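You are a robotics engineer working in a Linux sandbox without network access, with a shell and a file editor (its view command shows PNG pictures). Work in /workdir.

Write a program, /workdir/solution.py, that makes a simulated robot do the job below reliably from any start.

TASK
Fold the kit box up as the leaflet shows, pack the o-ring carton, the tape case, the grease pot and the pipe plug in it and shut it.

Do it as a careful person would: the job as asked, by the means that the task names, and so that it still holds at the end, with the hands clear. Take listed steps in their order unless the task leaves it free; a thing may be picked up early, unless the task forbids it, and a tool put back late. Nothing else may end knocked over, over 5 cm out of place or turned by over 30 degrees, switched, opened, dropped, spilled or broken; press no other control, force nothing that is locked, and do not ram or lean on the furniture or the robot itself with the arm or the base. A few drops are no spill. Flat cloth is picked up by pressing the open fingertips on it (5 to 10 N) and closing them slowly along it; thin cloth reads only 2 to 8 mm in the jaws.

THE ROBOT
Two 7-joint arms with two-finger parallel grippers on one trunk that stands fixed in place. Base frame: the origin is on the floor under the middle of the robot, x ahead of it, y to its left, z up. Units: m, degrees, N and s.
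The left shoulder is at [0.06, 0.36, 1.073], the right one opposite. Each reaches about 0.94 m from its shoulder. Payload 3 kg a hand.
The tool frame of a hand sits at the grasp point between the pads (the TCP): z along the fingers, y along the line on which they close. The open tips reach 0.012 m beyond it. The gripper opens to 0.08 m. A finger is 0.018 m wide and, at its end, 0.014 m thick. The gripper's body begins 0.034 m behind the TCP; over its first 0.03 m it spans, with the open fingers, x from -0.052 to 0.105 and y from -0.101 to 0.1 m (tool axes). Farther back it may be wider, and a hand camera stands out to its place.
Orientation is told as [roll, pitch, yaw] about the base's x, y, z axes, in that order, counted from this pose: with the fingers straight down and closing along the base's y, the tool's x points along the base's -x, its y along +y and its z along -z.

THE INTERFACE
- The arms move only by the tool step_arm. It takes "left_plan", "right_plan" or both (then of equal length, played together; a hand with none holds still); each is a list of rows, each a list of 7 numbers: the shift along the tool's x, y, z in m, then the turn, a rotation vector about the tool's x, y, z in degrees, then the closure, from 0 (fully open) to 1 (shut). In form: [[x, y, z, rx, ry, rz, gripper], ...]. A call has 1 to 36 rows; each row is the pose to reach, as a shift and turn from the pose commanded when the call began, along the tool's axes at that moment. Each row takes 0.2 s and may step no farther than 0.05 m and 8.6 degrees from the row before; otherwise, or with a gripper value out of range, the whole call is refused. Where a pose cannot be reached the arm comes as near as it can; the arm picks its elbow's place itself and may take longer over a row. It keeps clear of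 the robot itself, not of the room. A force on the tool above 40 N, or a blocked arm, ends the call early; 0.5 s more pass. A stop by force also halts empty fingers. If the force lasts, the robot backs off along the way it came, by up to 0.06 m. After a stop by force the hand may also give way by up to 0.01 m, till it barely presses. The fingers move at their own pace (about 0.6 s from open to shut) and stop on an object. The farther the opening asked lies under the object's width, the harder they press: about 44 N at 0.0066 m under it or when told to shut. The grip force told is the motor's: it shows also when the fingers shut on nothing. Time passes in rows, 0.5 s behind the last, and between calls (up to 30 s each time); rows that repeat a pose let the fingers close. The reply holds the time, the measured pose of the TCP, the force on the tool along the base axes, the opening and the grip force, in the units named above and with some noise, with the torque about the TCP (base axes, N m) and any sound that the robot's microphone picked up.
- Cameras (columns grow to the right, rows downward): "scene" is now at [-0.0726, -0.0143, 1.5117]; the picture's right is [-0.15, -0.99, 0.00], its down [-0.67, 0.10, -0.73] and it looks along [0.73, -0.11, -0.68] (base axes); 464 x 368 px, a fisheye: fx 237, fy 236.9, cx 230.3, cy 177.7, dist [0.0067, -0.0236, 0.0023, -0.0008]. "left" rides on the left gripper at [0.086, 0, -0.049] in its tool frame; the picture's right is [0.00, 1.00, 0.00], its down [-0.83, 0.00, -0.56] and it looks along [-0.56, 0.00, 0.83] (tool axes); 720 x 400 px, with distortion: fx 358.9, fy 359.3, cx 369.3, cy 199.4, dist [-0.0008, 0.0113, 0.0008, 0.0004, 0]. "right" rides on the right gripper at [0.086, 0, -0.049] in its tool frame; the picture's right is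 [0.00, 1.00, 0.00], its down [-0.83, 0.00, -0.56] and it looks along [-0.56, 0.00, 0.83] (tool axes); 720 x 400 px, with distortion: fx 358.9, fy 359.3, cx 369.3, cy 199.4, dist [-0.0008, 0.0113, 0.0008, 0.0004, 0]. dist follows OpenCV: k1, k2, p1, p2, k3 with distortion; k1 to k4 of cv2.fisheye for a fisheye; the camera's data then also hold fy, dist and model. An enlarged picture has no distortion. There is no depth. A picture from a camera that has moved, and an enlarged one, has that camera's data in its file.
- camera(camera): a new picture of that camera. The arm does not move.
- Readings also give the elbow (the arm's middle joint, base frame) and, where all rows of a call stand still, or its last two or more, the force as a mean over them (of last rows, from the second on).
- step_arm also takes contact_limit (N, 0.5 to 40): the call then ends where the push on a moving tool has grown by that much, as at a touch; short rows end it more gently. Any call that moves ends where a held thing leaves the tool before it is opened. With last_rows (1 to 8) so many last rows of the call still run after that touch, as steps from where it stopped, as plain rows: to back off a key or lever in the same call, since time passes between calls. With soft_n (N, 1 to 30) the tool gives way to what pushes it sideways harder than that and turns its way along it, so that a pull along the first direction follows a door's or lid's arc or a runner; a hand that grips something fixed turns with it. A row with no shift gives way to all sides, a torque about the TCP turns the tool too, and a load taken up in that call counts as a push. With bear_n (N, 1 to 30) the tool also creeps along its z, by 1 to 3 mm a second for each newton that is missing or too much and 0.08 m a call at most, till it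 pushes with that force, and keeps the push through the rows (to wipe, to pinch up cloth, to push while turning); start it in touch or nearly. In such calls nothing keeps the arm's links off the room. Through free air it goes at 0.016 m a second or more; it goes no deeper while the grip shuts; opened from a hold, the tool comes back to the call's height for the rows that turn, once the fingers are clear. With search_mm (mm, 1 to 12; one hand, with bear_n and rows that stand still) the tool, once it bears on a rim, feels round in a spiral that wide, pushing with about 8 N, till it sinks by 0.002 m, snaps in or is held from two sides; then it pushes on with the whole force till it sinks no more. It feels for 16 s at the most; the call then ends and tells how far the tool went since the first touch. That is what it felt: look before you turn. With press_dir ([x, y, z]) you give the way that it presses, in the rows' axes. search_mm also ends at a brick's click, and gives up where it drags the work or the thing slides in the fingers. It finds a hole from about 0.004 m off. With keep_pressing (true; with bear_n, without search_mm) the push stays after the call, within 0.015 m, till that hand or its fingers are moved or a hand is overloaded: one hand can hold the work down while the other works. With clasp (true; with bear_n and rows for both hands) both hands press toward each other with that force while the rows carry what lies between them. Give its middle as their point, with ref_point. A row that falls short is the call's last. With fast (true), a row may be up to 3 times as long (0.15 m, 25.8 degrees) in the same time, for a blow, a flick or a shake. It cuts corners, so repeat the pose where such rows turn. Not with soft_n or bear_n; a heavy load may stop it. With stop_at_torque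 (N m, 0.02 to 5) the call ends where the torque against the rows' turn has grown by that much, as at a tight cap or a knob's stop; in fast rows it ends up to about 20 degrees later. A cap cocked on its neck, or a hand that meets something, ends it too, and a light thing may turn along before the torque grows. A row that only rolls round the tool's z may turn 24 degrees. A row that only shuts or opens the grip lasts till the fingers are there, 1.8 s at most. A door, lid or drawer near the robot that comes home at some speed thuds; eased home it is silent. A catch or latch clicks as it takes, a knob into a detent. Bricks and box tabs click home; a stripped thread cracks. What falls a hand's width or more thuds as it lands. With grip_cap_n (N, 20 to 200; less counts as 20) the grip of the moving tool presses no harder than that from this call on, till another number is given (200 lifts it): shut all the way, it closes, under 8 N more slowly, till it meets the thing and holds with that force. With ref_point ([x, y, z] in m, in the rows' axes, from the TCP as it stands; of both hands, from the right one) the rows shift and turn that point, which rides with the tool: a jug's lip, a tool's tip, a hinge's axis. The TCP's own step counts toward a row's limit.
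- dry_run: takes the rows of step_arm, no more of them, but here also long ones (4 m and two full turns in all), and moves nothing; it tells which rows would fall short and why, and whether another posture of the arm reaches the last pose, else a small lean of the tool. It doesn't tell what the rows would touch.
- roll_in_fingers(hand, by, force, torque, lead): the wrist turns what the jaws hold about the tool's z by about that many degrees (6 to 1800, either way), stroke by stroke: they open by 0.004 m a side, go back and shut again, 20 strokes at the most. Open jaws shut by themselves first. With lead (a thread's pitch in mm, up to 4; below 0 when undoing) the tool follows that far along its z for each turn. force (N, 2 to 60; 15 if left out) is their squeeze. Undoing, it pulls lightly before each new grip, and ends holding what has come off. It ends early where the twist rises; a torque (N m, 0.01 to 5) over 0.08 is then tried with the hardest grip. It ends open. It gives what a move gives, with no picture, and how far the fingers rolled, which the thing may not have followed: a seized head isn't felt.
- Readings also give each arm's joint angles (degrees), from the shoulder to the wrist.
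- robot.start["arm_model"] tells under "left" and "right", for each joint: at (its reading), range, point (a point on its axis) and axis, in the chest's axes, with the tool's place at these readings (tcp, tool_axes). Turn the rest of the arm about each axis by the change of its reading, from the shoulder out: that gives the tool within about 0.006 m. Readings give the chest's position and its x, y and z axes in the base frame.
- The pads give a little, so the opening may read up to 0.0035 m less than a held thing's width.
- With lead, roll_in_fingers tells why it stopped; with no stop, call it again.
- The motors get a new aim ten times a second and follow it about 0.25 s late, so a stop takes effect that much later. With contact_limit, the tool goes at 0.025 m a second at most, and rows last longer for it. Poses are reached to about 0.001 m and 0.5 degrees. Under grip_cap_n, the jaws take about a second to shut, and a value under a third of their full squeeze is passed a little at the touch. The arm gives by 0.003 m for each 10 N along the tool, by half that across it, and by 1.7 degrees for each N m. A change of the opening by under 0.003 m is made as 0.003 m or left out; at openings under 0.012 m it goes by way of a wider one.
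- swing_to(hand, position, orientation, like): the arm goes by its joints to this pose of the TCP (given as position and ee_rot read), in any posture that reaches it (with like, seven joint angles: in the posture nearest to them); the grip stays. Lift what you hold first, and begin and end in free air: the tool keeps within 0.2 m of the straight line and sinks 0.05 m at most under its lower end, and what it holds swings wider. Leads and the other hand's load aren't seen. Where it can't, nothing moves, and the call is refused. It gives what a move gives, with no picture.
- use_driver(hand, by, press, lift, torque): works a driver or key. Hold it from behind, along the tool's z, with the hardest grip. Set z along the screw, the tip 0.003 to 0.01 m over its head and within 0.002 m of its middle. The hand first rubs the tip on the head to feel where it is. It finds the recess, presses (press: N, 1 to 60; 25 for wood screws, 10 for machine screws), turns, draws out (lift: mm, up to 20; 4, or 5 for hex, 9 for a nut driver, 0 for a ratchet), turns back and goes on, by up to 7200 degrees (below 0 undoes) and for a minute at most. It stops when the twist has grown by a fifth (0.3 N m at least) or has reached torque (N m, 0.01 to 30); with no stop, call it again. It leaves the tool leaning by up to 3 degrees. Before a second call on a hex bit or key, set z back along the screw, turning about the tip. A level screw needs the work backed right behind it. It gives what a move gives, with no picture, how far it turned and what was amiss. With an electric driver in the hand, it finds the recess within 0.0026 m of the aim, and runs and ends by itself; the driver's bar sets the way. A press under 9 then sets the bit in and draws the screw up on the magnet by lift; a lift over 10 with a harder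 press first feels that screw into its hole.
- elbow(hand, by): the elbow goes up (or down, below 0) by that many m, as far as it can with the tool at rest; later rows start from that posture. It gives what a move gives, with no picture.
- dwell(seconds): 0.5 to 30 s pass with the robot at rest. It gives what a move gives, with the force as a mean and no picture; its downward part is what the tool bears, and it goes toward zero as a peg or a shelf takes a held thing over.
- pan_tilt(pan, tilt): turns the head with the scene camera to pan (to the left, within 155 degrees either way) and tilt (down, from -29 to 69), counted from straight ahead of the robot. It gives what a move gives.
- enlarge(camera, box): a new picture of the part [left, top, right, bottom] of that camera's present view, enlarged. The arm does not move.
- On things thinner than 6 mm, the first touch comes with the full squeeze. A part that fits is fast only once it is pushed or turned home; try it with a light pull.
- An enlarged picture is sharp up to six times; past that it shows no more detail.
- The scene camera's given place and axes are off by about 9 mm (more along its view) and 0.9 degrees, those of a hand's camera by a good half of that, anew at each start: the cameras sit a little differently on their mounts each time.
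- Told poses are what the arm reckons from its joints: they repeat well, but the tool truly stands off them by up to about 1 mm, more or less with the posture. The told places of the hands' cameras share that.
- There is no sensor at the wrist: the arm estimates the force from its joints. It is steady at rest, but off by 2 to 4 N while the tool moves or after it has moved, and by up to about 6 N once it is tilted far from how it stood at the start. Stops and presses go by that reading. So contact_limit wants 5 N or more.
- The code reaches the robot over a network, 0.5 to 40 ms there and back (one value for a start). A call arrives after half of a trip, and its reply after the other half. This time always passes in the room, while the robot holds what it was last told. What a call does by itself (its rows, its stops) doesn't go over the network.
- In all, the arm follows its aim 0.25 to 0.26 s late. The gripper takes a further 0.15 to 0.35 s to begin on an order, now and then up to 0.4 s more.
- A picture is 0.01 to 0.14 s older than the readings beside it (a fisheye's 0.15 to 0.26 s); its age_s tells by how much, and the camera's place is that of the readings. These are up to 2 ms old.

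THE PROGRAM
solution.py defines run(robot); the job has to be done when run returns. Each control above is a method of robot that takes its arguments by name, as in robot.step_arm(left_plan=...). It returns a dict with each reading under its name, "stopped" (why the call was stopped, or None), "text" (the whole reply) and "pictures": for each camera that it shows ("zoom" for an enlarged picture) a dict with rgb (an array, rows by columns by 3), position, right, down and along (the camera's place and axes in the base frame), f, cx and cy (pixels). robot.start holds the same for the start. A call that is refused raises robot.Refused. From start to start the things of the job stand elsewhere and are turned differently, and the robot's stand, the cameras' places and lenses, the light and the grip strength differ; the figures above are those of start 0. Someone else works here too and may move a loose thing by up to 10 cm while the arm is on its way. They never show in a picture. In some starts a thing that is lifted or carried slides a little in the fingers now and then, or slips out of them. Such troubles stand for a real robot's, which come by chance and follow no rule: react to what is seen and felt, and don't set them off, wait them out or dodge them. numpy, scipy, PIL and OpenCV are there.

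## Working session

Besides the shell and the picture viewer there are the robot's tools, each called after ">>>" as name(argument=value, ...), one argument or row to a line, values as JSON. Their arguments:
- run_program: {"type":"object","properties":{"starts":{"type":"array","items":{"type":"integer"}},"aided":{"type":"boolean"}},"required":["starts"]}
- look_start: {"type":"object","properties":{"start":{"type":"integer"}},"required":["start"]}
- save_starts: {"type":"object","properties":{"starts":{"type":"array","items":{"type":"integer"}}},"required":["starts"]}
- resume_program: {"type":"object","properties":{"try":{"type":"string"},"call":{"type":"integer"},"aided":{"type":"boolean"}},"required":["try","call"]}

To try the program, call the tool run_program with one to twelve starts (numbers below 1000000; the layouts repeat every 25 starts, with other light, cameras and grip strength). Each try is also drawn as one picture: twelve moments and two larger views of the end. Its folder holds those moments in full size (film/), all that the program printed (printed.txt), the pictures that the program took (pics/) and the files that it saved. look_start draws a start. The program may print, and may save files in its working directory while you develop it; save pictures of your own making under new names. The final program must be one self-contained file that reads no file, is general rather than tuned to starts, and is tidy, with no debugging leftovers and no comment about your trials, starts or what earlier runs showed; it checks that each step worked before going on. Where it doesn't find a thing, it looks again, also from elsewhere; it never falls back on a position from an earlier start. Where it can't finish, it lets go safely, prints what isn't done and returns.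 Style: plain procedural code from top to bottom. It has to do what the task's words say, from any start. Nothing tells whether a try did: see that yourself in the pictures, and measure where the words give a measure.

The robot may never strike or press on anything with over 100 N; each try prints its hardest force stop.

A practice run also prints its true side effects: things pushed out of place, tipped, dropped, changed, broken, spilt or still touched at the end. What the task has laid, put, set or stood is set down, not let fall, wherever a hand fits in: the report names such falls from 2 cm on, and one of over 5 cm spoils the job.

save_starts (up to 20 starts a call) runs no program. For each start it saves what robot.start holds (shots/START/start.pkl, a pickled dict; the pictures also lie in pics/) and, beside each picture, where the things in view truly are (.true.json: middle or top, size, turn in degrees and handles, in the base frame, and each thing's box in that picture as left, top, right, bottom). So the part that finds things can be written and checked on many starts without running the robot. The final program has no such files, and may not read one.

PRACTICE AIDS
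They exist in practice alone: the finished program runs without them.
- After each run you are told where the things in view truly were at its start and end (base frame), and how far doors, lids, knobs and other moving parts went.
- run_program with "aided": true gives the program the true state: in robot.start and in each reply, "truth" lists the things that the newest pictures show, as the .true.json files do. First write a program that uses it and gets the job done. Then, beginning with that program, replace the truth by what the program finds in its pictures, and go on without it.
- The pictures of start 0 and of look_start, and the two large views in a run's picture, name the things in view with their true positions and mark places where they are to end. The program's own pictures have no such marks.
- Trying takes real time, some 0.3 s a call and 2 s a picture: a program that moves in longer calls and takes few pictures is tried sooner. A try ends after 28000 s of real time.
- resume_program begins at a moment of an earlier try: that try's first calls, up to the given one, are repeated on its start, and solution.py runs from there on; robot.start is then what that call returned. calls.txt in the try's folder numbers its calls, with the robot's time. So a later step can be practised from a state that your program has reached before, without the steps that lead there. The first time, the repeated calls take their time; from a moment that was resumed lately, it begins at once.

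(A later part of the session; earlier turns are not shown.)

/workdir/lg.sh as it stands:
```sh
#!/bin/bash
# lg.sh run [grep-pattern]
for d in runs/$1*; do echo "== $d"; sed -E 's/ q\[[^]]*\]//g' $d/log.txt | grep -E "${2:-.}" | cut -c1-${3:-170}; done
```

```bash
cd /workdir; cat src/c_job.py
```

```text
# ---------------------------------------------------------------- getting the blank into place

def angle(name):
    return S["angles"].get(name, 0)


def home():
    """Where the box is worked on: along the table's edge, with the panels that are still to be raised on the table."""
    x, y, a = S["corner"]
    return np.append(turned((390 if angle("inner wall") > 45 else 330, 100), a) + (x, y), a)


def find_blank():
    """Find the blank and the tray roughly, turning the head if need be."""
    for pan in (None, -10, -35, 20):
        if pan is not None:
            call("pan_tilt", pan=pan, tilt=42)
        pictures = balance([photo(camera) for camera in ("scene", *HANDS)])
        S["frame"], score = search_box(pictures, {}, (550, 0), 300, range(-180, 180, 4))
        S["tray"] = find_tray(pictures[0])
        if score > 0.5 and S["tray"] is not None:
            return
    need(score > 0.5, "the blank was not found")


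def survey():
    """Look at the blank from four sides; that tells its place, how the hands' cameras sit and where the table ends."""
    pictures = []
    for left, right in ((pose((-200, 0), 200, -90), pose((80, 0), 200, 90)),
                        (pose((-200, 0), 100, 0), pose((40, 0), 100, 180))):
        to("left", left, 45)
        to("right", right, 45)
        go()
        pictures += [photo(hand) for hand in HANDS]
    balance(pictures)
    guess = search_nearby(pictures[2:], {})
    S["frame"] = fit_box(pictures, guess, {}, HANDS, (14, 10, 6, 4, 3, 2, 2))[0]
    if min(support([p], S["frame"], {}) for p in pictures) < 0.4:
        S["mount"].update({hand: np.zeros(6) for hand in HANDS})
        S["frame"] = guess
        raise Trouble("the views of the blank do not agree")
    corner, score = find_corner(pictures, S["frame"])
    S["corner"] = corner if score > 35 else S["frame"] - (*turned((330, 100), S["frame"][2]), 0)


def drag():
    """Slide the box to its working place under open fingertips: on the lid and, while the blank is flat, on the floor."""
    fingers = [("left", -200, 0)] + [("right", 40, 180)] * (angle("right side") < 20)
    for _ in range(6):
        goal = home()
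        way, turn = turned(goal[:2] - S["frame"][:2], -S["frame"][2]), goal[2] - S["frame"][2]
        if np.hypot(*way) < 7 and abs(turn) < 2.5:
            return
        for hand, u, yaw in fingers:
            press(hand, pose((u, 0), 0, yaw), 9)
        sync()
        far = max(np.hypot(*turned((u, 0), turn) + way - (u, 0)) for u in (-200, 40))
        for hand, u, yaw in fingers:
            for part in np.linspace(0, 1.12, int(far / 8) + 3):
                to(hand, pose(turned((u, 0), turn * part) + way * part, -0.5, yaw + turn * part))
            stay(hand)
            shift(hand, w=12, step=6)
            shift(hand, w=100)
        go()
        S["frame"] = S["frame"] + 0.9 * (goal - S["frame"])
        look()
    need(apart(S["frame"], home()) < 35, "the box does not slide")


def slide_home():
    """Plan to take the box to its working place with the right hand, which pinches a wall."""
    grip = at("right")
    S["frame"] = home()
    to("right", grip, 15)
    stay("right")


def approach(left, right):
    """Hover over these goals and look, till the box stays where it is. Hands that work close together turn first."""
    between = np.linalg.norm(left[:2] - right[:2])
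    if between < 200:
        away = np.pad((left - right)[:2] * 35 / between, (0, 5))
        over("left", left + away)
        over("right", right - away)
        sync()
    for _ in range(4):
        over("left", left)
        over("right", right)
        go()
        moved = look()
        need(angle("back wall") > 10 or apart(S["frame"], home()) < 45, "the box is out of place")
        if moved < 8:
            return
    raise Trouble("the box keeps moving")


# ---------------------------------------------------------------- side walls, wings and flap

def job(holder, hold, crease, out, length, pry_yaw, bite=7.5, yaw=90, lean=8, last=170):
    """How a flat panel is raised: one hand holds the card down, the other works at the panel's edge."""
    return SimpleNamespace(holder=holder, hold=hold, hand=HANDS[holder == "left"], crease=np.array(crease),
                           out=np.array(out), length=length, pry_yaw=pry_yaw, bite=bite, yaw=yaw, lean=lean, last=last)


FOLDS = {
    "right side": job("right", pose((26, -42), 0, 90, (0, -10), 60), (-26, 86.5), (0, 1), 47.8, 0, lean=22),
    "left side": job("left", pose((-26, 40), 0, -90, (0, 20), 60), (32, -86.5), (0, -1), 47.8, 180),
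    "right wing": job("right", pose((-175, -50), 0, 90, (0, -10), 50), (-230, 82), (0, 1), 40, 0, yaw=-90, lean=15, last=174),
    "left wing": job("left", pose((-228, 45), 0, -90, (0, 18), 40), (-183, -82), (0, -1), 40, 180, last=174),
    "flap": job("right", pose((-148, -54), 0, 90, (0, -5), 80), (-267.5, 40), (-1, 0), 40, -90, bite=10),
}


def pry_pose(fold, x, w):
    """The open hand with the lower corner of its outer pad at x, w from the crease."""
    return pose(fold.crease + fold.out * (x - 40), w + 1.6, fold.pry_yaw, fold.out * 2.3)


def ramp_pose(fold, a, back=0):
    """The narrow side of the shut fingers behind a panel that stands at the angle a."""
    depth = np.interp(a, [40, 90], [9, 12])
    along = max(a, 90 - fold.lean)
    x = fold.length * cos(a) + 1.5 * sin(a) - depth * cos(along)
    w = 1.5 + fold.length * sin(a) - 1.5 * cos(a) - depth * sin(along)
    if a < 90:
        w = max(w, 1 + 18 * sin(fold.lean))
    return pose(fold.crease + fold.out * (x + 9 * cos(fold.lean) + back), w - 9 * sin(fold.lean), fold.yaw,
                fold.out * fold.lean, 0)


def hover(fold):
    goals = {fold.holder: fold.hold, fold.hand: pry_pose(fold, fold.length + 6, 0)}
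    approach(goals["left"], goals["right"])


def hold_down(fold, newton):
    press(fold.holder, fold.hold, 19)
    stay(fold.holder, 2)
    go()
    force = S["reply"][fold.holder + "_contact_force"][2]
    need(force > 6, "the holding hand feels no card")
    shift(fold.holder, w=at(fold.holder)[2] - np.clip((newton - force) / 2.5, 0, 5), step=2)


def pry(fold):
    """Plan to raise a flat panel's edge off the table with the outer pad, in two strokes."""
    hand, length, bite = fold.hand, fold.length, fold.bite
    for x, w, step in ((length + 6, 10, 35), (length + 6, -0.7, 4), (length - bite, -0.4, 4)):
        to(hand, pry_pose(fold, x, w), step)
    stay(hand)
    for a in np.linspace(5, 26, 5):
        to(hand, pry_pose(fold, (length - bite) * cos(a), 0.7 + (length - bite) * sin(a)), 6)
    stay(hand)
    for x, w, step in ((length - 2, 9, 7), (length + 6, 4, 7), (length + 6, -0.2, 6), (length - bite + 1.5, 0.1, 4)):
        to(hand, pry_pose(fold, x, w), step)
    stay(hand)
    for a in np.linspace(12, 62, 8):
        squeeze = np.interp(a, [25, 55], [bite - 1.5, 1])
        to(hand, pry_pose(fold, length * cos(a) - squeeze, length * (sin(a) - sin(6)) - np.interp(a, [30, 60], [0, 3])), 8)
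    stay(hand, 2)


def fold_over(fold):
    """Plan to fold a raised panel far past upright and to keep it there a while, so that it springs back to upright."""
    hand = fold.hand
    over(hand, ramp_pose(fold, 22, 10), 60)
    to(hand, ramp_pose(fold, 22, 10), 30)
    to(hand, ramp_pose(fold, 22), 7)
    for a in [*np.linspace(31, 130, 12), *np.linspace(130, fold.last, 9)[1:]]:
        to(hand, ramp_pose(fold, a))
    stay(hand, 15)
    for a in np.linspace(fold.last, 95, 5)[1:]:
        to(hand, ramp_pose(fold, a))
    shift(hand, fold.out * 22, w=45, step=15)
    shift(hand, w=85)


def fold_panel(name):
    """Stand a side wall or a wing of the lid upright."""
    fold = FOLDS[name]
    ears = [other for other in PANELS if PANELS[other][0] == name]
    rest, least = (87, 66) if ears else (94, 86)
    S["watched"] = [(name, 0, 120)] + [(ear, -44, 10) for ear in ears]
    hover(fold)
    if angle(name) >= least:
        return
    hold_down(fold, 23)
    if angle(name) < 22:
        pry(fold)
        to(fold.hand, pry_pose(fold, fold.length * cos(40), fold.length * sin(40) - 8), 10)
        to(fold.hand, pry_pose(fold, fold.length + 6, 14), 10)
    fold_over(fold)
    sync()
    shift(fold.holder, w=85)
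    S["angles"].update({name: rest}, **{ear: -29 for ear in ears})
    go()
    look()
    need(angle(name) >= least, f"the {name} does not stand")


def flap_pose(a):
    """The left hand's outer pad behind the flap when that stands at the angle a."""
    x, w = turned((40, -1.5), a) - turned((np.interp(a, [60, 90], [8, 11]), 0), max(a, 90))
    return pry_pose(FOLDS["flap"], x, w + 1.5)


def fold_flap():
    """Raise the lid's flap to a little short of upright, so that it will bear on the front wall from inside."""
    fold = FOLDS["flap"]
    S["watched"] = [("flap", 0, 120)]
    hover(fold)
    if angle("flap") >= 56:
        return
    hold_down(fold, 27)
    pry(fold)
    S["angles"]["flap"] = 50
    go()
    look(["left"])
    need(angle("flap") > 25, "the flap did not come off the table")
    for a in np.linspace(72, 153, 10):
        to("left", flap_pose(a))
    stay("left", 6)
    for a in np.linspace(153, 72, 5)[1:]:
        to("left", flap_pose(a))
    shift("left", w=85)
    sync()
    shift("right", w=85)
    S["angles"]["flap"] = 78
    go()
    look()
    need(angle("flap") >= 56, "the flap does not stand")


# ---------------------------------------------------------------- ears

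EARS = {"left front ear": (1, -1), "right front ear": (1, 1), "right back ear": (-1, 1), "left back ear": (-1, -1)}


def ear_pose(ear, a, back=0):
    """The right hand's outer finger behind an ear that stands at the angle a."""
    su, sv = EARS[ear]
    along, normal = np.array([su * cos(a), -sv * sin(a)]), np.array([su * sin(a), sv * cos(a)])
    clear = 1.5 + 9 * abs(normal[0]) + 7 * abs(normal[1]) + back
    u, v = (73.2 * su, 86.5 * sv) + np.interp(a, [60, 120], [42, 36]) * along + clear * normal
    return pose((u, v - sv * 25), np.interp(a, [60, 115], [9, 28]), 180, gap=36)


def fold_ears():
    """Sweep each ear in, well past its place, while the left hand holds the lid down."""
    S["watched"] = [("left side", 60, 100), ("right side", 60, 100)] + [(ear, -44, 130) for ear in EARS]
    hold = pose((-235, 0), 0, 0)
    approach(hold, ear_pose("left front ear", -36, 8))
    press("left", hold, 19)
    sync()
    for ear in [ear for ear in EARS if angle(ear) < 66]:
        over("right", ear_pose(ear, -36, 8), 72)
        to("right", ear_pose(ear, -36, 8), 25)
        for a in np.linspace(-36, 170, 14):
            to("right", ear_pose(ear, a), 14)
        stay("right", 6)
        for a in (140, 110, 80):
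            to("right", pose(ear_pose(ear, a, 4), 28, 180, gap=36), 30)
        shift("right", w=72, step=30)
        S["angles"][ear] = 86
    # The ears have pulled the side walls outward: nudge the left one back. The right one is pinched later.
    over("right", pose((20, -90), 0, 180, gap=36), 72)
    shift("right", w=30, step=25)
    shift("right", (0, 22), step=8)
    stay("right", 3)
    shift("right", (0, -16), step=8)
    shift("right", w=72, step=30)
    sync()
    shift("left", w=85)
    to("right", pose((70, 0), 120, 180))
    go()
    call("elbow", hand="right", by=0.3)
    look()
    need(min(angle(ear) for ear in EARS) >= 66, "an ear is not folded in")


# ---------------------------------------------------------------- front wall

def across_pose(x, w, lean, gap):
    """The right hand across the front wall, with the outer corner of its inner finger at x, w."""
    half = gap / 2 + 14
    return pose((x + half * cos(lean), -45), w - half * sin(lean), 90, (lean, 0), gap)


def raising_pose(a):
    """The shut right hand behind the far end of the front wall's three strips when they stand at the angle a."""
    lean = np.interp(a, [60, 90], [15, 0])
    x, w = (76.5, 1.5) + turned((103, -1.5), a) - turned((np.interp(a, [20, 50, 90], [16, 14, 11]), 0), max(a, 90 - lean))
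    return across_pose(x, w, lean, 0)


def rolling_pose(a):
    """The right hand's inner finger on the inner wall when that is rolled over by a from upright."""
    x, w = (76.5, 1.5) + turned((48, 0), np.interp(a, [40, 70], [91, 87])) + turned((1.5, 46), a)
    return across_pose(x, w, 0, 36)


def pitching_pose(a, gap=0):
    """The left hand on the right side wall when the box is pitched by a about its back crease."""
    x, w = turned((41.5, 24), a)
    return pose((x - 76.5, 86.5), w, 0, (-10 - a, 0), gap)


def raise_front_wall():
    """The left hand pinches a side wall and pitches the box, so that the right one gets under the front wall's end."""
    waiting = across_pose(190, 18, 15, 0)
    around = pitching_pose(0, 44) + (0, 4, 0, 0, 0, 0, 0)
    approach(around, waiting)
    to("left", around, 25)
    to("right", waiting, 25)
    stay("left")
    to("left", pitching_pose(0))
    stay("left", 4)
    to("left", pitching_pose(8), turn=3)
    stay("left")
    go()
    need(opening("left") > 1.5, "the side wall is not in the fingers")
    to("right", raising_pose(21), 6)
    sync()
    to("left", pitching_pose(0), turn=3)
    for a in (23, 25, 28, *np.linspace(35, 90, 9)):
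        to("right", raising_pose(a))
    S["angles"].update({"front wall": 85, "right side": 89, "left front ear": 89, "right front ear": 89})
    go()
    S["angles"] = judge([photo(hand) for hand in HANDS], S["frame"])[2]
    need(angle("front wall") > 60, "the front wall did not come up")


def roll_front_wall():
    """Roll the inner wall over the ears till the right hand's fingers stand on either side of the double wall."""
    to("right", rolling_pose(24))
    stay("right", 3)
    for a in np.linspace(24, 88, 7)[1:]:
        to("right", rolling_pose(a))
    stay("right")
    for a in np.linspace(8, 45, 5):
        x, w = (72, 50) + turned((-25, 1.5), a)
        to("right", across_pose(x - 14, w, 0, 36))
    shift("right", w=7.5, step=5)
    stay("right")
    go()
    shift("left", gap=44)
    stay("left", 3)
    shift("left", w=90)
    to("left", pose((-150, 70), 100, 0))
    sync()


def seat_tabs():
    """Pinch the double wall shut and bear down on it till both tabs have clicked into the floor."""
    for attempt in range(7):
        to("right", pose((72.7, -45), 9.7, 90, gap=0))
        stay("right", 9)
        go()
        if opening("right") > 10.5 and attempt < 4:
            shift("right", gap=opening("right") + 5)
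            stay("right", 4)
            continue
        stay("right", 2)
        shift("right", w=-6.5, step=2.5)
        stay("right", 7)
        go(grip_cap_n=20)
        shift("right", w=2, step=5)
        shift("right", gap=14)
        stay("right", 4)
        shift("right", w=-5.5, step=2.5)
        stay("right", 2)
        go(grip_cap_n=200)
        if S["clicks"] >= 2:
            return
        depth = measured("right")[2]
        shift("right", w=9.7, step=5)
    need(depth < 6.2, "the tabs do not go into their slots")


def fold_front_wall():
    S["watched"] = [("front wall", 0, 100)]
< truncated lines 382-404 >
... 1.5 + 48 * sin(wall) + radius * sin(total)])


def lid_pose(wall, total, radius, back=0):
    """The open left hand with the corner of one finger on the outside of the lid."""
    x, w = lid_point(wall, total, radius) - (1.5 * sin(total) + back, 1.5 * cos(total))
    return pose((x - 9 * cos(18), -110), w - 9 * sin(18), 0, (-18, 0))


def flap_grip(total, lean, gap=0, out=20):
    """The left hand on the flap when the lid stands at total from flat."""
    x, w = lid_point(total - min(total / 4, 7), total) + out * np.array([sin(lean), cos(lean)])
    return pose((x, 40), w, -90, (lean, 0), gap)


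def wall_grip(gap):
    return pose((45, -86.5), 26, 180, (23, 0), gap)


def swing_lid(total, lean):
    """Plan one step of the lid's swing; the box slides back under a high lid to keep the arms apart."""
    slide = np.array([np.interp(total, [45, 88], [0, -60]), 0, 0, 0, 0, 0, 0])
    to("left", flap_grip(total, lean) + slide)
    to("right", wall_grip(0) + slide)
    sync()


def lift_lid():
    """Swing the lid upright by its flap, which starts the crease of the back wall."""
    start = angle("back wall") + angle("lid")
    lean = np.clip(start + angle("flap") - 90, -5, 30)
    to("left", flap_grip(start, lean, 44), 25)
    stay("left")
    to("left", flap_grip(start, lean))
    stay("left", 6)
    go()
    need(min(opening(hand) for hand in HANDS) > 1.5, "the flap or the side wall is not in the fingers")
    for total in np.linspace(start, 88, 14)[1:]:
        swing_lid(total, np.clip(0.7 * total - 5, lean, 30))
    stay("left", 10)
    S["angles"].update({"back wall": 38, "lid": 6, "flap": 70})
    go()
    need(opening("left") > 1.5, "the flap slipped out of the fingers")
    for total in np.linspace(88, 45, 8)[1:]:
        swing_lid(total, np.interp(total, [45, 88], [20, 30]))
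    to("left", flap_grip(45, 20, 40))
    stay("left", 4)
    to("left", flap_grip(45, 20, 40, 62), 20)


def get_behind_lid():
    """Plan to take the left hand round the open lid's end and under it."""
    if at("left")[2] > 100:
        to("left", pose((-285, -110), 195, 0))
        to("left", pose((-285, -110), 20, 0, (-5, 0)), 35)


def fold_back_wall():
    """While the right hand holds a side wall, the left one lifts the lid and then pushes the back wall upright."""
    S["watched"] = [("back wall", 0, 100), ("lid", 0, 100)]
    start = angle("back wall") + angle("lid")
    approach(flap_grip(start, -5, 44, 85), wall_grip(36))
    to("right", wall_grip(36), 25)
    stay("right")
    to("right", wall_grip(0))
    stay("right", 6)
    if apart(S["frame"], home()) > 35:
        slide_home()
        sync()
    if angle("back wall") + angle("lid") < 30:
        lift_lid()
    get_behind_lid()
    for total in np.linspace(30, 90, 9):
        lean, below = np.interp(total, [30, 70], [8, 18]), np.interp(total, [30, 90], [78, 100])
        x, w = lid_point(total * 0.9, total)
        x += (below - 33 * sin(lean)) * sin(lean) / cos(lean) - 33 * cos(lean)
        to("left", pose((x, -110), w - below, 0, (-lean, 0)), 22)
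    for wall in (80, 86, 92):
        to("left", lid_pose(wall, np.interp(wall, [74, 92], [92, 120]), 42), 12)
    stay("left", 10)
    to("left", lid_pose(50, 80, 45, 8), 10)
    shift("left", (-90, 0), step=25)
    sync()
    shift("right", gap=30)
    stay("right", 3)
    shift("right", (8, 0), 90, step=25)
    to("right", pose((70, 0), 120, 180))
    S["angles"].update({"back wall": 41, "lid": 11, "flap": 68})
    go()
    look()
    need(angle("back wall") + angle("lid") > 30, "the back wall fell flat again")
    S["watched"] = []


def closing_pose(total):
    return lid_pose(90, total, np.interp(total, [120, 160], [42, 85]))


def shut():
    """The left hand swings the lid over while the right one backs the box and then tucks the flap in."""
    to("right", pose((70, 0), 120, 180))
    get_behind_lid()
    go()
    look(["right"])
    S["watched"] = [("back wall", 30, 100), ("lid", 0, 100)]
    to("left", lid_pose(50, 80, 45, 8), 20)
    for u, w, step in ((100, 70, 25), (100, 38, 25), (88, 38, 5)):
        to("right", pose((u, -110), w, 180, (20, 0)), step)
    sync()
    for wall in np.linspace(50, 92, 7)[1:]:
        to("left", lid_pose(wall, np.interp(wall, [42, 92], [90, 120]), 40))
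    for total in np.linspace(125, 160, 8):
        to("left", closing_pose(total), 8)
    go()
    to("right", pose((125, -110), 38, 180, (20, 0)), 15)
    to("right", pose((125, 10), 57, 180, (8, 0)), 30)
    to("right", pose((76, 10), 57, 180, (8, 0)), 7)
    stay("right")
    sync()
    to("left", closing_pose(169), 3)
    stay("left", 2)
    go()
    to("right", pose((112, 10), 65, 180, (8, 0)), 12)
    sync()
    to("left", closing_pose(184), 3)
    stay("left", 20)
    go()
    shift("left", w=60, step=3)
    shift("left", w=100, step=20)
    to("left", pose((-170, 0), 130, 0))
    sync()
    to("right", pose((130, 0), 100, 180))
    S["angles"].update({"back wall": 87, "lid": 91, "flap": 88})
    go()
    look()
    need(angle("back wall") + angle("lid") >= 174, "the lid sprang open")


# ---------------------------------------------------------------- packing

def bearing(place):
    """The direction from a place on the table to the right shoulder."""
    return np.degrees(np.arctan2(*(RIGHT_SHOULDER[:2] - place)[::-1])) % 360


def stretch(p):
    """How far the right wrist lies from its shoulder in a pose of the base frame."""
    tcp, axes = tool(p)
    x, y, z = (RIGHT_SHOULDER - 1000 * tcp) @ axes
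    return np.hypot(np.hypot(x, y) - 88, z + 210)


def grip_pose(place, yaw, gap):
    """The right hand round a thing, in the base frame, leaning back as far as the arm's reach asks for."""
    back = turned((1, 0), yaw)
    poses = [pose(place - 6.5 * sin(lean) * back, 11 + 6 * sin(lean), yaw, lean * back, gap) for lean in range(45)]
    return min(poses, key=lambda p: max(stretch(p), 702))


def hindrance(p, name):
    """How near (mm under a margin) the low parts of the hand come to the other things in this pose."""
    tcp, axes = tool(p)
    parts = [(x, side * (p[6] / 2 + 14), z) for x in (-9, 9) for side in (-1, 1) for z in (12, -6)]
    parts += [(x, y, z) for x, z in ((-52, -34), (-38, -34), (-52, -50)) for y in (-15, 0, 15)]
    parts = 1000 * tcp + parts @ axes.T
    low = parts[parts[:, 2] < TABLE + 31, :2]
    return sum(max(THINGS[other][0] / 2 + 6 - np.linalg.norm(low - place, axis=1).min(), 0)
               for other, (place, _) in S["things"].items() if other != name)


def plan_grip(name):
    """The best way to take a thing: the hand's pose (base frame), and the thing's size between the jaws and across."""
    length, width = THINGS[name][:2]
    place, turn = S["things"][name]
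    easiest = bearing(place) - 8
    ways = [(easiest + off, 0, width, length) for off in range(-40, 21, 4)]
    if length > width:
        ways = [(easiest + (turn + quarter + askew - easiest + 152) % 180 - 152, abs(askew) + quarter / 15, *sizes)
                for quarter, sizes in ((0, (width, length)), (90, (length, width))) for askew in range(-24, 25, 8)]
    plans = []
    for yaw, penalty, between, across in ways:
        p = grip_pose(place, yaw, min(between + 22 + penalty, 80))
        penalty += 10 * max(stretch(p) - 704, 0) + 5 * hindrance(p, name) + (abs(yaw - easiest) + np.hypot(*p[4:6])) / 5
        plans.append((penalty + 100 * (yaw < easiest - 68), p, between, across))
    return min(plans, key=lambda plan: plan[0])[1:]


def in_box(place):
    u, v = turned(place - S["frame"][:2], -S["frame"][2])
    return -76 < u < 68 and abs(v) < 85


def spot(picture, name, near, radius):
    """Note where a picture shows a thing; tells whether it does."""
    fit, place, turn = find_thing(picture, name, near, radius)
    seen = fit > 0.7 or fit > 0.5 and in_box(place)
    if seen:
        S["things"][name] = (place, turn)
    return seen


def inspect_box(name):
    """Look into the box; tells whether the thing lies in it."""
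    over("right", pose((20, 0), 150, 180))
    go()
    return spot(photo("right"), name, S["frame"][:2], 110) and in_box(S["things"][name][0])


def seek(name):
    """Look for a thing where it was last seen or on the tray, then round about, toward the box and in it."""
    box = S["frame"][:2]
    beyond = box + turned((280, 0), S["frame"][2])
    first = S["things"].pop(name, [beyond if S["tray"] is None else S["tray"]])[0]
    around = [first + turned((110, 0), a) for a in range(0, 360, 90)]
    for place in [first, *around, (first + box) / 2, beyond, (beyond + box) / 2]:
        yaw = bearing(place) - 25
        back = turned((1, 0), yaw)
        far = np.linalg.norm(place - RIGHT_SHOULDER[:2])
        place = place + turned((max(far - 850, 0), 0), bearing(place))
        lean = np.interp(far, [620, 740], [0, 28])
        over("right", to_frame(pose(place + 30 * back, 190, yaw, lean * back)))
        go()
        picture = photo("right")
        for other in THINGS:
            if other not in S["packed"]:
                spot(picture, other, place, 220)
        if name in S["things"]:
            return
    need(inspect_box(name), f"the {name} was not found")


def pick(name):
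    """Take a thing and lift it; gives the grip's pose and the thing's size between the jaws and across them."""
    for _ in range(4):
        grip, between, across = plan_grip(name)
        above = to_frame(grip + (*grip[4:6], 70, 0, 0, 0, 0))
        over("right", above)
        go()
        place = S["things"][name][0]
        if not spot(photo("right"), name, place, 130):
            seek(name)
        elif np.linalg.norm(S["things"][name][0] - place) < 8:
            break
    grip, between, across = plan_grip(name)
    to("right", to_frame(grip + (*grip[4:6] * 0.3, 24, 0, 0, 0, 0)), 20)
    go()
    to("right", to_frame(grip), 5)
    play(contact_limit=12)
    need(measured("right")[2] < grip[2] + 5, f"the fingers do not get round the {name}")
    shift("right", gap=0)
    stay("right", 8)
    go(grip_cap_n=20)
    need(abs(opening("right") - between) < 6, f"the {name} is not in the fingers")
    S["taken_at"] = grip
    to("right", pose(above, 90, above[3], above[4:6], 0), 20)
    return grip, between, across


def lowering_pose(name, grip, across, tilt, above=0):
    """The upright hand with the thing on its low edge, tilted by tilt from its place in the box."""
    held = np.array([-across / 2, grip[2] + 6.5 * cos(np.hypot(*grip[4:6])) - 3.5])
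    u, w = turned(held, -tilt) + (across / 2, 3 - 6.5 + above)
    return pose(np.add(THINGS[name][3], (u, 0)), w, 180, gap=0)


def carry(name, between, **options):
    """Run the planned rows with a thing in the right hand; if it is lost on the way, note where."""
    ran = play(**options)
    if abs(opening("right") - between) > 6:
        S["things"][name] = (measured("right")[:2], 0)
        raise Trouble(f"the {name} slipped out of the fingers")
    return ran


def pack(name):
    """Carry a thing into the box. Taken with a leaning hand it hangs tilted, and comes level as it is set down."""
    if name not in S["things"]:
        seek(name)
    if not in_box(S["things"][name][0]):
        grip, between, across = pick(name)
        tilt = np.hypot(*grip[4:6])
        to("right", pose((60, 0), 105, 180, gap=0))
        need(carry(name, between), "the way to the box is blocked")
        look(["right"])
        over("right", lowering_pose(name, grip, across, tilt), 90)
        to("right", lowering_pose(name, grip, across, tilt, 9), 20)
        need(carry(name, between), "the way into the box is blocked")
        for a in np.linspace(tilt, 0, 2 + int(tilt / 8)):
            to("right", lowering_pose(name, grip, across, a, -2), 3)
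        play(contact_limit=10 + tilt / 3)
        S["taken_at"] = None
        shift("right", gap=between + 8)
        stay("right", 4)
        shift("right", w=90, step=25)
        go(grip_cap_n=200)
    need(inspect_box(name), f"the {name} is not in the box")
    S["packed"].append(name)


# ---------------------------------------------------------------- the job

def let_go():
    """Put back what is carried, open both hands a little and take them up."""
    S["queue"] = {hand: [] for hand in HANDS}
    if S["taken_at"] is not None and opening("right") > 20:
        place = to_frame(np.append(S["taken_at"][:6], 0))
        over("right", place, 90)
        shift("right", w=place[2] + 15, step=20)
        play()
        to("right", place, 3)
        play(contact_limit=10)
    S["taken_at"] = None
    for hand in HANDS:
        shift(hand, gap=min(opening(hand) + 14, 80))
        stay(hand, 4)
        shift(hand, w=max(at(hand)[2], 100), step=15)
    play(grip_cap_n=200)


def take_stock():
    """Look the box over from high above, and bring it back if it has left its working place."""
    for hand in HANDS:
        shift(hand, w=210)
    sync()
    shift("left", (min(-200 - at("left")[0], 0), 0))
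    shift("right", (max(70 - at("right")[0], 0), 0))
    sync()
    to("left", pose((-200, 0), 210, 0))
    to("right", pose((70, 0), 210, 180))
    go()
    call("elbow", hand="right", by=0.3)
    look()
    if angle("back wall") + angle("lid") < 10 and apart(S["frame"], home()) > 25:
        drag()


def persist(step, *arguments):
    """Try a step up to four times, letting go and looking the box over after each failure."""
    for attempt in range(4):
        try:
            if attempt and S["corner"] is not None:
                take_stock()
            return step(*arguments)
        except Trouble as trouble:
            complaint = str(trouble)
            let_go()
    raise Trouble(complaint)


STEPS = [
    ("find the blank", find_blank),
    ("measure its place", survey),
    ("slide it into reach", drag),
    ("fold up the right side wall", fold_panel, "right side"),
    ("fold up the left side wall", fold_panel, "left side"),
    ("fold in the ears", fold_ears),
    ("roll the front wall over them", fold_front_wall),
    ("fold up the lid's right wing", fold_panel, "right wing"),
    ("fold up the lid's left wing", fold_panel, "left wing"),
    ("fold up the lid's flap", fold_flap),
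    ("fold up the back wall", fold_back_wall),
    *[("pack the " + name, pack, name) for name in THINGS],
    ("shut the lid", shut),
]


def run(robot):
    cameras = ("scene", *HANDS)
    S.update(robot=robot, reply=robot.start, queue={hand: [] for hand in HANDS}, frame=np.zeros(3), angles={}, watched=[],
             mount={c: np.zeros(6) for c in cameras}, white={c: np.ones(3) for c in cameras},
             corner=None, tray=None, clicks=0, things={}, packed=[], taken_at=None)
    S["aim"] = {hand: measured(hand) for hand in HANDS}
    for k, (_, step, *arguments) in enumerate(STEPS):
        try:
            persist(step, *arguments)
        except Trouble as trouble:
            print(f"Stopped, since {trouble}. Not done: {'; '.join(later[0] for later in STEPS[k:])}.")
            return
    print("The box is folded, packed and shut.")
```

```bash
cd /workdir; sed -n 378,408p src/c_job.py; cat dev2.py; cat mk3.sh; ./lg.sh 057_start38 | cut -c1-230 | tail -90
```

```text
def fold_front_wall():
    S["watched"] = [("front wall", 0, 100)]
    raise_front_wall()
    roll_front_wall()
    seat_tabs()
    S["angles"].update({"front wall": 90, "wall top": 90, "inner wall": 90})
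    shift("right", gap=30)
    stay("right", 3)
    shift("right", w=25, step=15)
    shift("right", gap=0)
    stay("right", 5)
    slide_home()
    shift("right", gap=36)
    stay("right", 3)
    shift("right", w=85)
    go()
    look(["right"])
    need(angle("front wall") > 80, "the front wall sprang open")


# ---------------------------------------------------------------- back wall and lid

def lid_point(wall, total, radius=143):
    """Where a point of the lid's middle plane is when the back wall stands at wall and the lid at total from flat."""
    return np.array([-76.5 - 48 * cos(wall) - radius * cos(total), 1.5 + 48 * sin(wall) + radius * sin(total)])


def lid_pose(wall, total, radius, back=0):
    """The open left hand with the corner of one finger on the outside of the lid."""


# ======== development wrapper (not part of the solution)
import json, time, pickle, base64, traceback
np.set_printoptions(precision=1,suppress=True,linewidth=200)
LOG=open('log.txt','w'); D={'n':0,'T':{},'shown':{},'data':[],'pics':[]}
def log(*a): print(*a,file=LOG); LOG.flush()
def short(n): return ''.join(w[0] for w in n.split()).upper() if ' ' in n else n
def fmt(v): return '['+' '.join(f'{x:.0f}' if abs(x)>30 else f'{x:.1f}' for x in v)+']'
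def true_frame():
    T=D['T']; 
    if 'kit box' not in T: return None
    k=T['kit box']; return np.array([k['centre'][0]*1000,k['centre'][1]*1000,k['yaw']-90])
_call=call
def call(name,**kw):
    D['n']+=1
    try: r=_call(name,**kw)
    except Trouble as e: log('   REFUSED',D['n'],str(e)[:200]); raise
    for t in r.get('truth',[]): D['T'][t['name'].replace('kit box ','').replace('lid wing','wing').replace('lid flap','flap')]=t
    if name=='step_arm':
        s=f"#{D['n']} t={r['t']:.0f}"
        for h in HANDS:
            if h+'_plan' in kw:
                m=to_frame(measured(h,0)); F=np.append(turned(r[h+'_contact_force'][:2],-S['frame'][2]),r[h+'_contact_force'][2])
                s+=f" {h[0].upper()}{fmt(m[:3])} F[{F[0]:.0f} {F[1]:.0f} {F[2]:.0f}] g{m[6]:.1f} q{np.round(r[h+'_joint angles']).astype(int).tolist()}"
        A={n:t['now'] for n,t in D['T'].items() if 'now' in t}
        s+=' | '+' '.join(f"{short(n)}={a:.0f}" for n,a in sorted(A.items()) if abs(a-D['shown'].get(n,0))>1.5)
        D['shown'].update({n:a for n,a in A.items() if abs(a-D['shown'].get(n,0))>1.5})
        t=true_frame()
        if t is not None: s+=f" box{fmt([*turned(t[:2]-S['frame'][:2],-S['frame'][2]),t[2]-S['frame'][2]])}"
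        log(s)
        for l in r['text'].split('\n'):
            if not l.startswith(('t:','left_','right_','chest','head','left joints allow','right joints allow','stop')): log('   !',l[:230])
        if r['stopped']: log('   STOP',str(r['stopped'])[:160])
    if name=='camera':
        p=dict(r['pictures'][kw['camera']],camera=kw['camera']); p['rgb']=cv2.imencode('.png',p['rgb'])[1]
        D['data'].append(dict(n=D['n'],picture=p,truth=dict(D['T']),state=pickle.loads(dump())))
    return r
def dump(): return pickle.dumps({k:v for k,v in S.items() if k not in('robot','reply')})
_judge=judge
def judge(pictures,guess):
    D['scan']=[]; o=_judge(pictures,guess); t=true_frame()
    log(f"   look@{D['n']} moved",fmt([*turned(o[0][:2]-S['frame'][:2],-S['frame'][2]),o[0][2]-S['frame'][2]]),f'sup {o[1]:.2f}',*D['scan'],'' if t is None else 'err '+fmt(o[0]-t),'' if S['corner'] is None else f'home {apart(o[0],home()):.0f}'); return o
_scan=scan_angle
def scan_angle(pictures,frame,angles,name,low,high):
    a,s=_scan(pictures,frame,angles,name,low,high); D['scan'].append(f"{short(name)}={a}({s:.1f})"); return a,s
_corner=find_corner
def find_corner(pictures,frame):
    c,s=_corner(pictures,frame); t=true_frame(); log('   corner',fmt(c),round(s),'sup',fmt([10*support([p],frame,{}) for p in pictures]),'' if t is None else 'err '+fmt(frame-t)); return c,s
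_thing=find_thing
def find_thing(picture,name,near,radius):
    o=_thing(picture,name,near,radius); t=D['T'].get(name)
    log(f"   thing@{D['n']} {name} {o[0]:.2f}",'' if o[1] is None else fmt(turned(o[1]-S['frame'][:2],-S['frame'][2]))+f' {o[2]}'+('' if t is None else ' err '+fmt(o[1]-np.array(t['centre'][:2])*1000)+f" z{t['centre'][2]*1000-760:.0f} tilt{t['tilt']}")); return o
_plan=plan_grip
def plan_grip(name):
    o=_plan(name); log('   grip',fmt(o[0]),o[1:],f'lean {np.hypot(*o[0][4:6]):.0f} stretch {stretch(o[0]):.0f} hind {hindrance(o[0],name):.0f}'); return o
_let_go=let_go
def let_go():
    import sys; log('TROUBLE',D['n'],sys.exc_info()[1]); _let_go()
_persist=persist
def persist(step,*a):
    k=[s[1:] for s in STEPS].index((step,*a))
    if RESUME and not D.get('resumed'):
        S.update(pickle.loads(base64.b64decode(RESUME['S']))); D['n']=RESUME['n']; D['resumed']=1
    if RESUME and k<RESUME['k'] or k>STOP: return
    with open('states.txt','a') as f: f.write(json.dumps(dict(k=k,n=D['n'],S=base64.b64encode(dump()).decode()))+'\n')
    log(f'== {k} @{D["n"]}',STEPS[k][0])
    try: return _persist(step,*a)
    finally: pickle.dump(D['data'],open('data.pkl','wb'))
_run=run
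def run(robot):
    t0=time.time()
    try: _run(robot)
    except Exception: log(traceback.format_exc()); raise
    log('real',round(time.time()-t0))
#!/bin/bash
# mk3.sh final | dev [extra.py|-] [stop] [run step]
python3 - "$@" <<'PY'
import sys,json,glob
a=sys.argv[1:]; src=''.join(open(f).read() for f in sorted(glob.glob('/workdir/src/*.py')))
if a[0]=='dev':
    res=None
    if len(a)>4:
        res=[d for d in map(json.loads,open(f'runs/{a[3]}/states.txt')) if d['k']==int(a[4])][0]; print('resume at call',res['n'])
    src+=f'\nRESUME={res!r}\nSTOP={int(a[2]) if len(a)>2 else 99}\n'+open('dev2.py').read()+(open(a[1]).read() if len(a)>1 and a[1]!='-' else '')
open('/workdir/solution.py','w').write(src)
PY
python3 -m py_compile /workdir/solution.py
   thing@149 grease pot 0.39 [141 5.5] 0 err [-3.8 5.8] z18 tilt85
#150 t=375 R[104 -16.9 189] F[1 1 0] g80.0 |  box[1.0 0.2 0.3]
   thing@151 grease pot 0.34 [142 6.0] 0 err [-2.6 5.2] z18 tilt85
   thing@151 pipe plug 0.11 [84 11.4] 0 err [-147 192] z15 tilt0
#152 t=377 R[179 64 189] F[-1 -0 -1] g80.0 |  box[1.0 0.2 0.3]
   thing@153 grease pot 0.35 [141 7.1] 0 err [-2.1 6.3] z18 tilt85
   thing@153 pipe plug 0.95 [325 -15.6] 0 err [0.2 -1.0] z15 tilt0
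#154 t=378 R[27.1 55 189] F[-1 0 -2] g80.0 |  box[1.0 0.2 0.3]
   thing@155 grease pot 0.48 [143 5.9] 0 err [-1.5 4.0] z18 tilt85
   thing@155 pipe plug 0.46 [-62 256] 0 err [-70 467] z15 tilt0
#156 t=380 R[28.5 -97 190] F[-1 1 0] g80.0 |  box[1.0 0.2 0.3]
   thing@157 grease pot 0.00 
   thing@157 pipe plug 0.12 [1.8 -120] 0 err [-298 161] z15 tilt0
#158 t=382 R[180 -88 190] F[-1 1 -1] g80.0 |  box[1.0 0.2 0.3]
   thing@159 grease pot 0.39 [138 6.3] 0 err [-4.9 8.0] z18 tilt85
   thing@159 pipe plug 0.61 [157 -8.7] 0 err [-111 125] z15 tilt0
#160 t=384 R[40 -19.1 189] F[0 0 -0] g80.0 |  box[1.0 0.2 0.3]
   thing@161 grease pot 0.00 
   thing@161 pipe plug 0.31 [-37 -118] 0 err [-324 190] z15 tilt0
#162 t=386 R[251 -11.4 189] F[-1 -1 -1] g80.0 |  box[1.0 0.2 0.3]
   thing@163 grease pot 0.38 [138 7.1] 0 err [-4.5 8.9] z18 tilt85
   thing@163 pipe plug 0.97 [324 -15.6] 0 err [-0.0 -0.7] z15 tilt0
#164 t=388 R[114 -15.6 190] F[0 0 -2] g80.0 |  box[1.0 0.2 0.3]
   thing@165 grease pot 0.34 [142 5.9] 0 err [-2.8 5.3] z18 tilt85
   thing@165 pipe plug 0.13 [84 11.2] 0 err [-146 191] z15 tilt0
#166 t=390 R[19.5 -0.5 150] F[-1 1 -1] g80.0 |  box[1.0 0.2 0.3]
   thing@167 grease pot 0.00 
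TROUBLE 167 the grease pot was not found
#168 t=392 L[-200 -0.8 210] F[-0 -1 0] g79.9 R[20.2 -0.4 150] F[-1 1 -1] g80.0 |  box[1.0 0.2 0.3]
#169 t=393 L[-200 -0.5 210] F[-1 -1 -0] g79.9 R[70 0.2 210] F[-1 1 -1] g80.0 |  box[1.0 0.2 0.3]
   look@172 moved [0.2 0.0 0.0] sup 0.88 err [-0.7 0.5 -0.3] home 9
#173 t=396 R[253 18.2 190] F[-1 0 -1] g80.0 |  box[0.9 0.2 0.3]
   thing@174 grease pot 0.39 [138 7.1] 0 err [-4.0 8.4] z18 tilt85
   thing@174 pipe plug 0.97 [324 -15.9] 0 err [-0.2 -0.7] z15 tilt0
#175 t=397 R[305 71 190] F[-1 1 -0] g80.0 |  box[0.9 0.2 0.3]
   thing@176 grease pot 0.00 
   thing@176 pipe plug 0.96 [324 -16.0] 0 err [-0.6 -0.4] z15 tilt0
#177 t=398 R[175 90 189] F[-1 1 -1] g80.0 |  box[0.9 0.2 0.3]
   thing@178 grease pot 0.35 [141 7.0] 0 err [-2.4 6.6] z18 tilt85
   thing@178 pipe plug 0.94 [324 -15.9] 0 err [-0.3 -0.6] z15 tilt0
#179 t=400 R[177 -62 189] F[-1 1 -1] g80.0 |  box[0.9 0.2 0.3]
   thing@180 grease pot 0.37 [139 5.8] 0 err [-4.6 7.2] z18 tilt85
   thing@180 pipe plug 0.59 [158 -8.1] 0 err [-109 125] z15 tilt0
#181 t=401 R[331 -53 190] F[-2 -0 0] g80.0 |  box[0.9 0.2 0.3]
   thing@182 grease pot 0.00 
   thing@182 pipe plug 0.93 [324 -14.9] 0 err [0.4 0.1] z15 tilt0
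#183 t=403 R[115 -1.8 190] F[-0 -0 -1] g80.0 |  box[0.9 0.2 0.3]
   thing@184 grease pot 0.34 [142 6.0] 0 err [-2.6 5.3] z18 tilt85
   thing@184 pipe plug 0.17 [-4.4 -114] 0 err [-298 169] z15 tilt0
#185 t=404 R[251 -11.3 190] F[-2 0 -2] g80.0 |  box[0.9 0.2 0.3]
   thing@186 grease pot 0.38 [138 6.9] 0 err [-4.6 8.7] z18 tilt85
   thing@186 pipe plug 0.98 [324 -15.9] 0 err [-0.2 -0.7] z15 tilt0
#187 t=406 R[114 -15.7 190] F[1 -1 -1] g80.0 |  box[0.9 0.2 0.3]
   thing@188 grease pot 0.34 [141 5.6] 0 err [-3.0 5.3] z18 tilt85
   thing@188 pipe plug 0.13 [84 9.6] 0 err [-148 190] z15 tilt0
#189 t=407 R[19.8 -0.3 149] F[-2 0 -2] g80.0 |  box[0.9 0.2 0.3]
   thing@190 grease pot 0.00 
TROUBLE 190 the grease pot was not found
#191 t=409 L[-200 -0.2 210] F[-1 -1 0] g79.9 R[19.6 0.1 150] F[-2 0 -2] g80.0 |  box[0.9 0.2 0.3]
#192 t=411 L[-200 -0.2 210] F[-0 -2 -1] g79.9 R[70 -0.2 210] F[-1 1 1] g80.0 |  box[0.9 0.2 0.3]
   look@195 moved [-0.1 -0.2 -0.1] sup 0.90 err [-1.0 0.4 -0.3] home 9
#196 t=414 R[253 18.2 189] F[-2 1 -1] g80.0 |  box[1.0 0.4 0.3]
   thing@197 grease pot 0.40 [139 7.5] 0 err [-3.9 8.3] z18 tilt85
   thing@197 pipe plug 0.97 [324 -15.3] 0 err [-0.2 -0.8] z15 tilt0
#198 t=415 R[305 71 190] F[-0 1 -0] g80.0 |  box[1.0 0.4 0.3]
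   thing@199 grease pot 0.00 
   thing@199 pipe plug 0.97 [324 -15.4] 0 err [-0.7 -0.3] z15 tilt0
#200 t=416 R[175 90 190] F[-0 0 0] g80.0 |  box[1.0 0.4 0.3]
   thing@201 grease pot 0.35 [142 7.3] 0 err [-1.8 5.9] z18 tilt85
   thing@201 pipe plug 0.93 [325 -15.0] 0 err [0.3 -0.8] z15 tilt0
#202 t=417 R[177 -61 189] F[-0 0 0] g80.0 |  box[1.0 0.4 0.3]
   thing@203 grease pot 0.37 [139 6.3] 0 err [-4.5 7.3] z18 tilt85
   thing@203 pipe plug 0.56 [158 -6.8] 0 err [-109 125] z15 tilt0
#204 t=419 R[331 -53 190] F[-1 1 -1] g80.0 |  box[1.0 0.4 0.3]
   thing@205 grease pot 0.00 
   thing@205 pipe plug 0.93 [324 -14.1] 0 err [0.4 0.5] z15 tilt0
#206 t=421 R[114 -0.6 190] F[-2 -0 -1] g80.0 |  box[1.0 0.4 0.3]
   thing@207 grease pot 0.34 [142 6.2] 0 err [-2.6 5.1] z18 tilt85
   thing@207 pipe plug 0.15 [-4.5 -113] 0 err [-298 170] z15 tilt0
#208 t=422 R[252 -11.5 190] F[-2 0 -1] g80.0 |  box[1.0 0.4 0.3]
   thing@209 grease pot 0.38 [138 7.7] 0 err [-4.4 9.2] z18 tilt85
   thing@209 pipe plug 0.98 [324 -15.0] 0 err [-0.0 -0.5] z15 tilt0
#210 t=423 R[115 -15.8 189] F[1 -1 0] g80.0 |  box[1.0 0.4 0.3]
   thing@211 grease pot 0.33 [141 6.2] 0 err [-2.9 5.4] z18 tilt85
   thing@211 pipe plug 0.12 [84 9.4] 0 err [-148 190] z15 tilt0
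#212 t=425 R[20.2 -0.1 149] F[-1 -0 -1] g80.0 |  box[1.0 0.4 0.3]
   thing@213 grease pot 0.00 
TROUBLE 213 the grease pot was not found
#214 t=427 L[-200 -0.5 210] F[-1 -1 0] g79.9 R[20.1 0.0 149] F[-1 -0 -1] g80.0 |  box[1.0 0.4 0.3]
real 1092
```

```bash
cd /workdir; ./lg.sh 057_start38 | cut -c1-230 | sed -n '/== 10/,/#150/p'; ls runs/057_start38 runs/057_start38/film; cat runs/057_start38/printed.txt
```

```text
== 10 @100 fold up the back wall
#101 t=282 L[-275 40 86] F[1 -1 -2] g44.0 R[45 -87 85] F[-0 1 -1] g36.4 |  box[0.0 -0.5 0.1]
   look@103 moved [-1.1 -0.9 -0.1] sup 0.66 BW=0(0.7) lid=0(0.7) err [-1.1 0.5 -0.1] home 6
#104 t=287 L[-270 40 21.2] F[0 0 0] g2.9 R[45 -86 26.3] F[-0 -0 -0] g2.9 | flap=85 box[-0.3 0.4 0.1]
#105 t=292 L[-139 40 210] F[-1 -1 3] g2.9 R[-14.7 -86 26.1] F[1 -1 -0] g2.8 | BW=77 flap=32 LBE=89 lid=11 box[-60 0.6 0.1]
#106 t=301 L[-239 -110 42] F[-0 1 1] g79.9 R[45 -87 26.5] F[0 -0 -1] g2.8 | BW=36 flap=66 LBE=85 lid=0 box[-0.3 0.4 0.1]
#107 t=308 L[-201 -110 80] F[0 -0 -1] g79.9 R[45 -87 26.3] F[0 -0 -1] g2.8 | BW=41 lid=11 box[-0.3 0.4 0.1]
#108 t=312 L[-223 -110 80] F[1 -0 -0] g79.9 R[69 0.2 121] F[-1 1 0] g79.7 |  box[0.4 -0.3 0.1]
   look@110 moved [-0.5 1.2 -0.2] sup 0.68 BW=40(0.1) lid=10(0.0) err [0.4 1.7 -0.4] home 8
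== 11 @110 pack the o-ring carton
#111 t=315 R[254 18.3 190] F[-2 -0 0] g79.7 |  box[0.9 -1.5 0.4]
   thing@112 o-ring carton 0.98 [248 85] 124 err [0.5 -0.1] z15 tilt0
   thing@112 tape case 0.98 [340 66] 0 err [-0.0 -0.7] z14 tilt0
   thing@112 grease pot 0.98 [233 2.3] 0 err [-0.0 -0.5] z15 tilt0
   thing@112 pipe plug 0.97 [325 -15.3] 0 err [-0.3 -1.2] z15 tilt0
   grip [852 -255 11.9 124 -5.0 7.5 60] (38, 56) lean 9 stretch 702 hind 0
#113 t=316 R[240 86 85] F[-1 1 -0] g59.7 |  box[0.9 -1.5 0.4]
   thing@114 o-ring carton 0.98 [247 85] 124 err [-0.7 0.7] z15 tilt0
   grip [851 -254 11.9 124 -5.0 7.5 60] (38, 56) lean 9 stretch 701 hind 0
#115 t=318 R[245 85 37] F[-0 1 0] g59.7 |  box[0.9 -1.5 0.4]
#116 t=319 R[248 85 12.3] F[-1 1 -0] g59.7 |  box[0.9 -1.5 0.4]
#117 t=322 R[248 85 12.5] F[-1 1 -0] g36.8 |  box[0.9 -1.5 0.4]
#118 t=325 R[60 -0.3 106] F[-0 1 -1] g36.8 |  box[0.9 -1.5 0.4]
   look@119 moved [0.2 -1.2 -0.1] sup 0.78 err [-0.3 0.7 -0.5] home 8
#120 t=327 R[25.2 27.4 25.9] F[0 0 -1] g36.8 |  box[0.7 -0.2 0.5]
#121 t=329 R[23.2 28.1 12.9] F[-0 -1 6] g37.0 |  box[0.7 1.2 0.5]
#122 t=332 R[22.8 26.6 91] F[-0 -0 -1] g45.8 |  box[0.7 1.2 0.5]
#123 t=333 R[19.9 0.0 150] F[-0 1 -1] g79.8 |  box[0.7 1.2 0.5]
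   thing@124 o-ring carton 0.96 [23.1 28.0] 134 err [-0.2 0.3] z14 tilt0
== 12 @124 pack the tape case
   grip [903 -334 12.9 174 -17.9 1.9 74] (52, 52) lean 18 stretch 701 hind 0
#125 t=336 R[327 58 85] F[-0 2 1] g73.8 |  box[0.7 1.2 0.5]
   thing@126 tape case 0.99 [339 67] 0 err [-1.0 -0.7] z14 tilt0
   grip [902 -334 12.9 174 -17.9 1.9 74] (52, 52) lean 18 stretch 700 hind 0
#127 t=338 R[337 65 37] F[-1 0 -1] g73.8 |  box[0.7 1.2 0.5]
#128 t=340 R[340 69 13.8] F[-2 -0 0] g73.8 |  box[0.7 1.2 0.5]
#129 t=344 R[340 68 13.8] F[-1 -0 0] g50.9 |  box[0.7 1.2 0.5]
#130 t=346 R[60 -0.3 106] F[-0 0 -1] g50.9 |  box[0.7 1.2 0.5]
   look@131 moved [-0.0 0.7 0.1] sup 0.69 err [-0.8 0.2 -0.4] home 8
#132 t=348 R[-21.1 -28.1 29.0] F[0 1 0] g50.9 |  box[0.7 0.5 0.4]
#133 t=351 R[-26.2 -27.6 13.1] F[2 -1 5] g50.9 |  box[1.4 1.2 0.4]
#134 t=354 R[-27.1 -28.2 91] F[-1 1 -0] g59.9 |  box[1.4 1.2 0.4]
#135 t=355 R[19.7 0.5 151] F[-2 1 -2] g79.9 |  box[1.4 1.2 0.4]
   thing@136 tape case 0.94 [-27.8 -27.4] 0 err [-0.9 1.4] z13 tilt0
== 13 @136 pack the grease pot
   grip [781 -301 11.0 177 -0.0 0.0 58] (36, 36) lean 0 stretch 640 hind 0
#137 t=357 R[233 2.6 86] F[-1 1 0] g57.9 |  box[1.4 1.2 0.4]
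   thing@138 grease pot 0.97 [233 2.1] 0 err [-0.4 -1.1] z15 tilt0
   grip [781 -301 11.0 177 -0.0 0.0 58] (36, 36) lean 0 stretch 640 hind 0
#139 t=358 R[233 2.9 35] F[-0 -0 0] g57.9 |  box[1.4 1.2 0.4]
#140 t=360 R[233 2.2 11.4] F[0 -0 0] g57.9 |  box[1.4 1.2 0.4]
#141 t=363 R[233 2.1 11.4] F[0 -0 1] g34.9 |  box[1.4 1.2 0.4]
#142 t=365 R[130 0.5 100] F[-1 1 -1] g4.3 |  box[1.4 1.2 0.4]
   STOP stopped in row 8 (right hand): the held thing left the tool; the commanded pose is now the measured one
TROUBLE 142 the grease pot slipped out of the fingers
#143 t=368 L[-222 -112 100] F[0 -1 -2] g79.9 R[130 0.5 100] F[-1 1 -1] g18.3 |  box[1.4 1.2 0.4]
#144 t=370 L[-200 0.0 210] F[-0 -2 -0] g79.9 R[70 -0.3 210] F[0 0 0] g80.0 |  box[1.4 1.2 0.4]
   look@147 moved [0.4 1.0 0.0] sup 0.87 err [-0.9 0.6 -0.3] home 9
   grip [708 -227 11.0 184 -0.0 -0.0 58] (36, 36) lean 0 stretch 579 hind 0
#148 t=373 R[129 -0.7 85] F[-2 2 0] g58.0 |  box[1.0 0.2 0.3]
   thing@149 grease pot 0.39 [141 5.5] 0 err [-3.8 5.8] z18 tilt85
#150 t=375 R[104 -16.9 189] F[1 1 0] g80.0 |  box[1.0 0.2 0.3]
runs/057_start38:
calls.txt
data.pkl
film
film.png
log.txt
pics
printed.txt
solution.py
states.txt

runs/057_start38/film:
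00_0s.png
01_18s.png
02_52s.png
03_77s.png
04_100s.png
05_122s.png
06_162s.png
07_194s.png
08_236s.png
09_287s.png
10_363s.png
11_427s.png
Stopped, since the grease pot was not found. Not done: pack the grease pot; pack the pipe plug; shut the lid.
```

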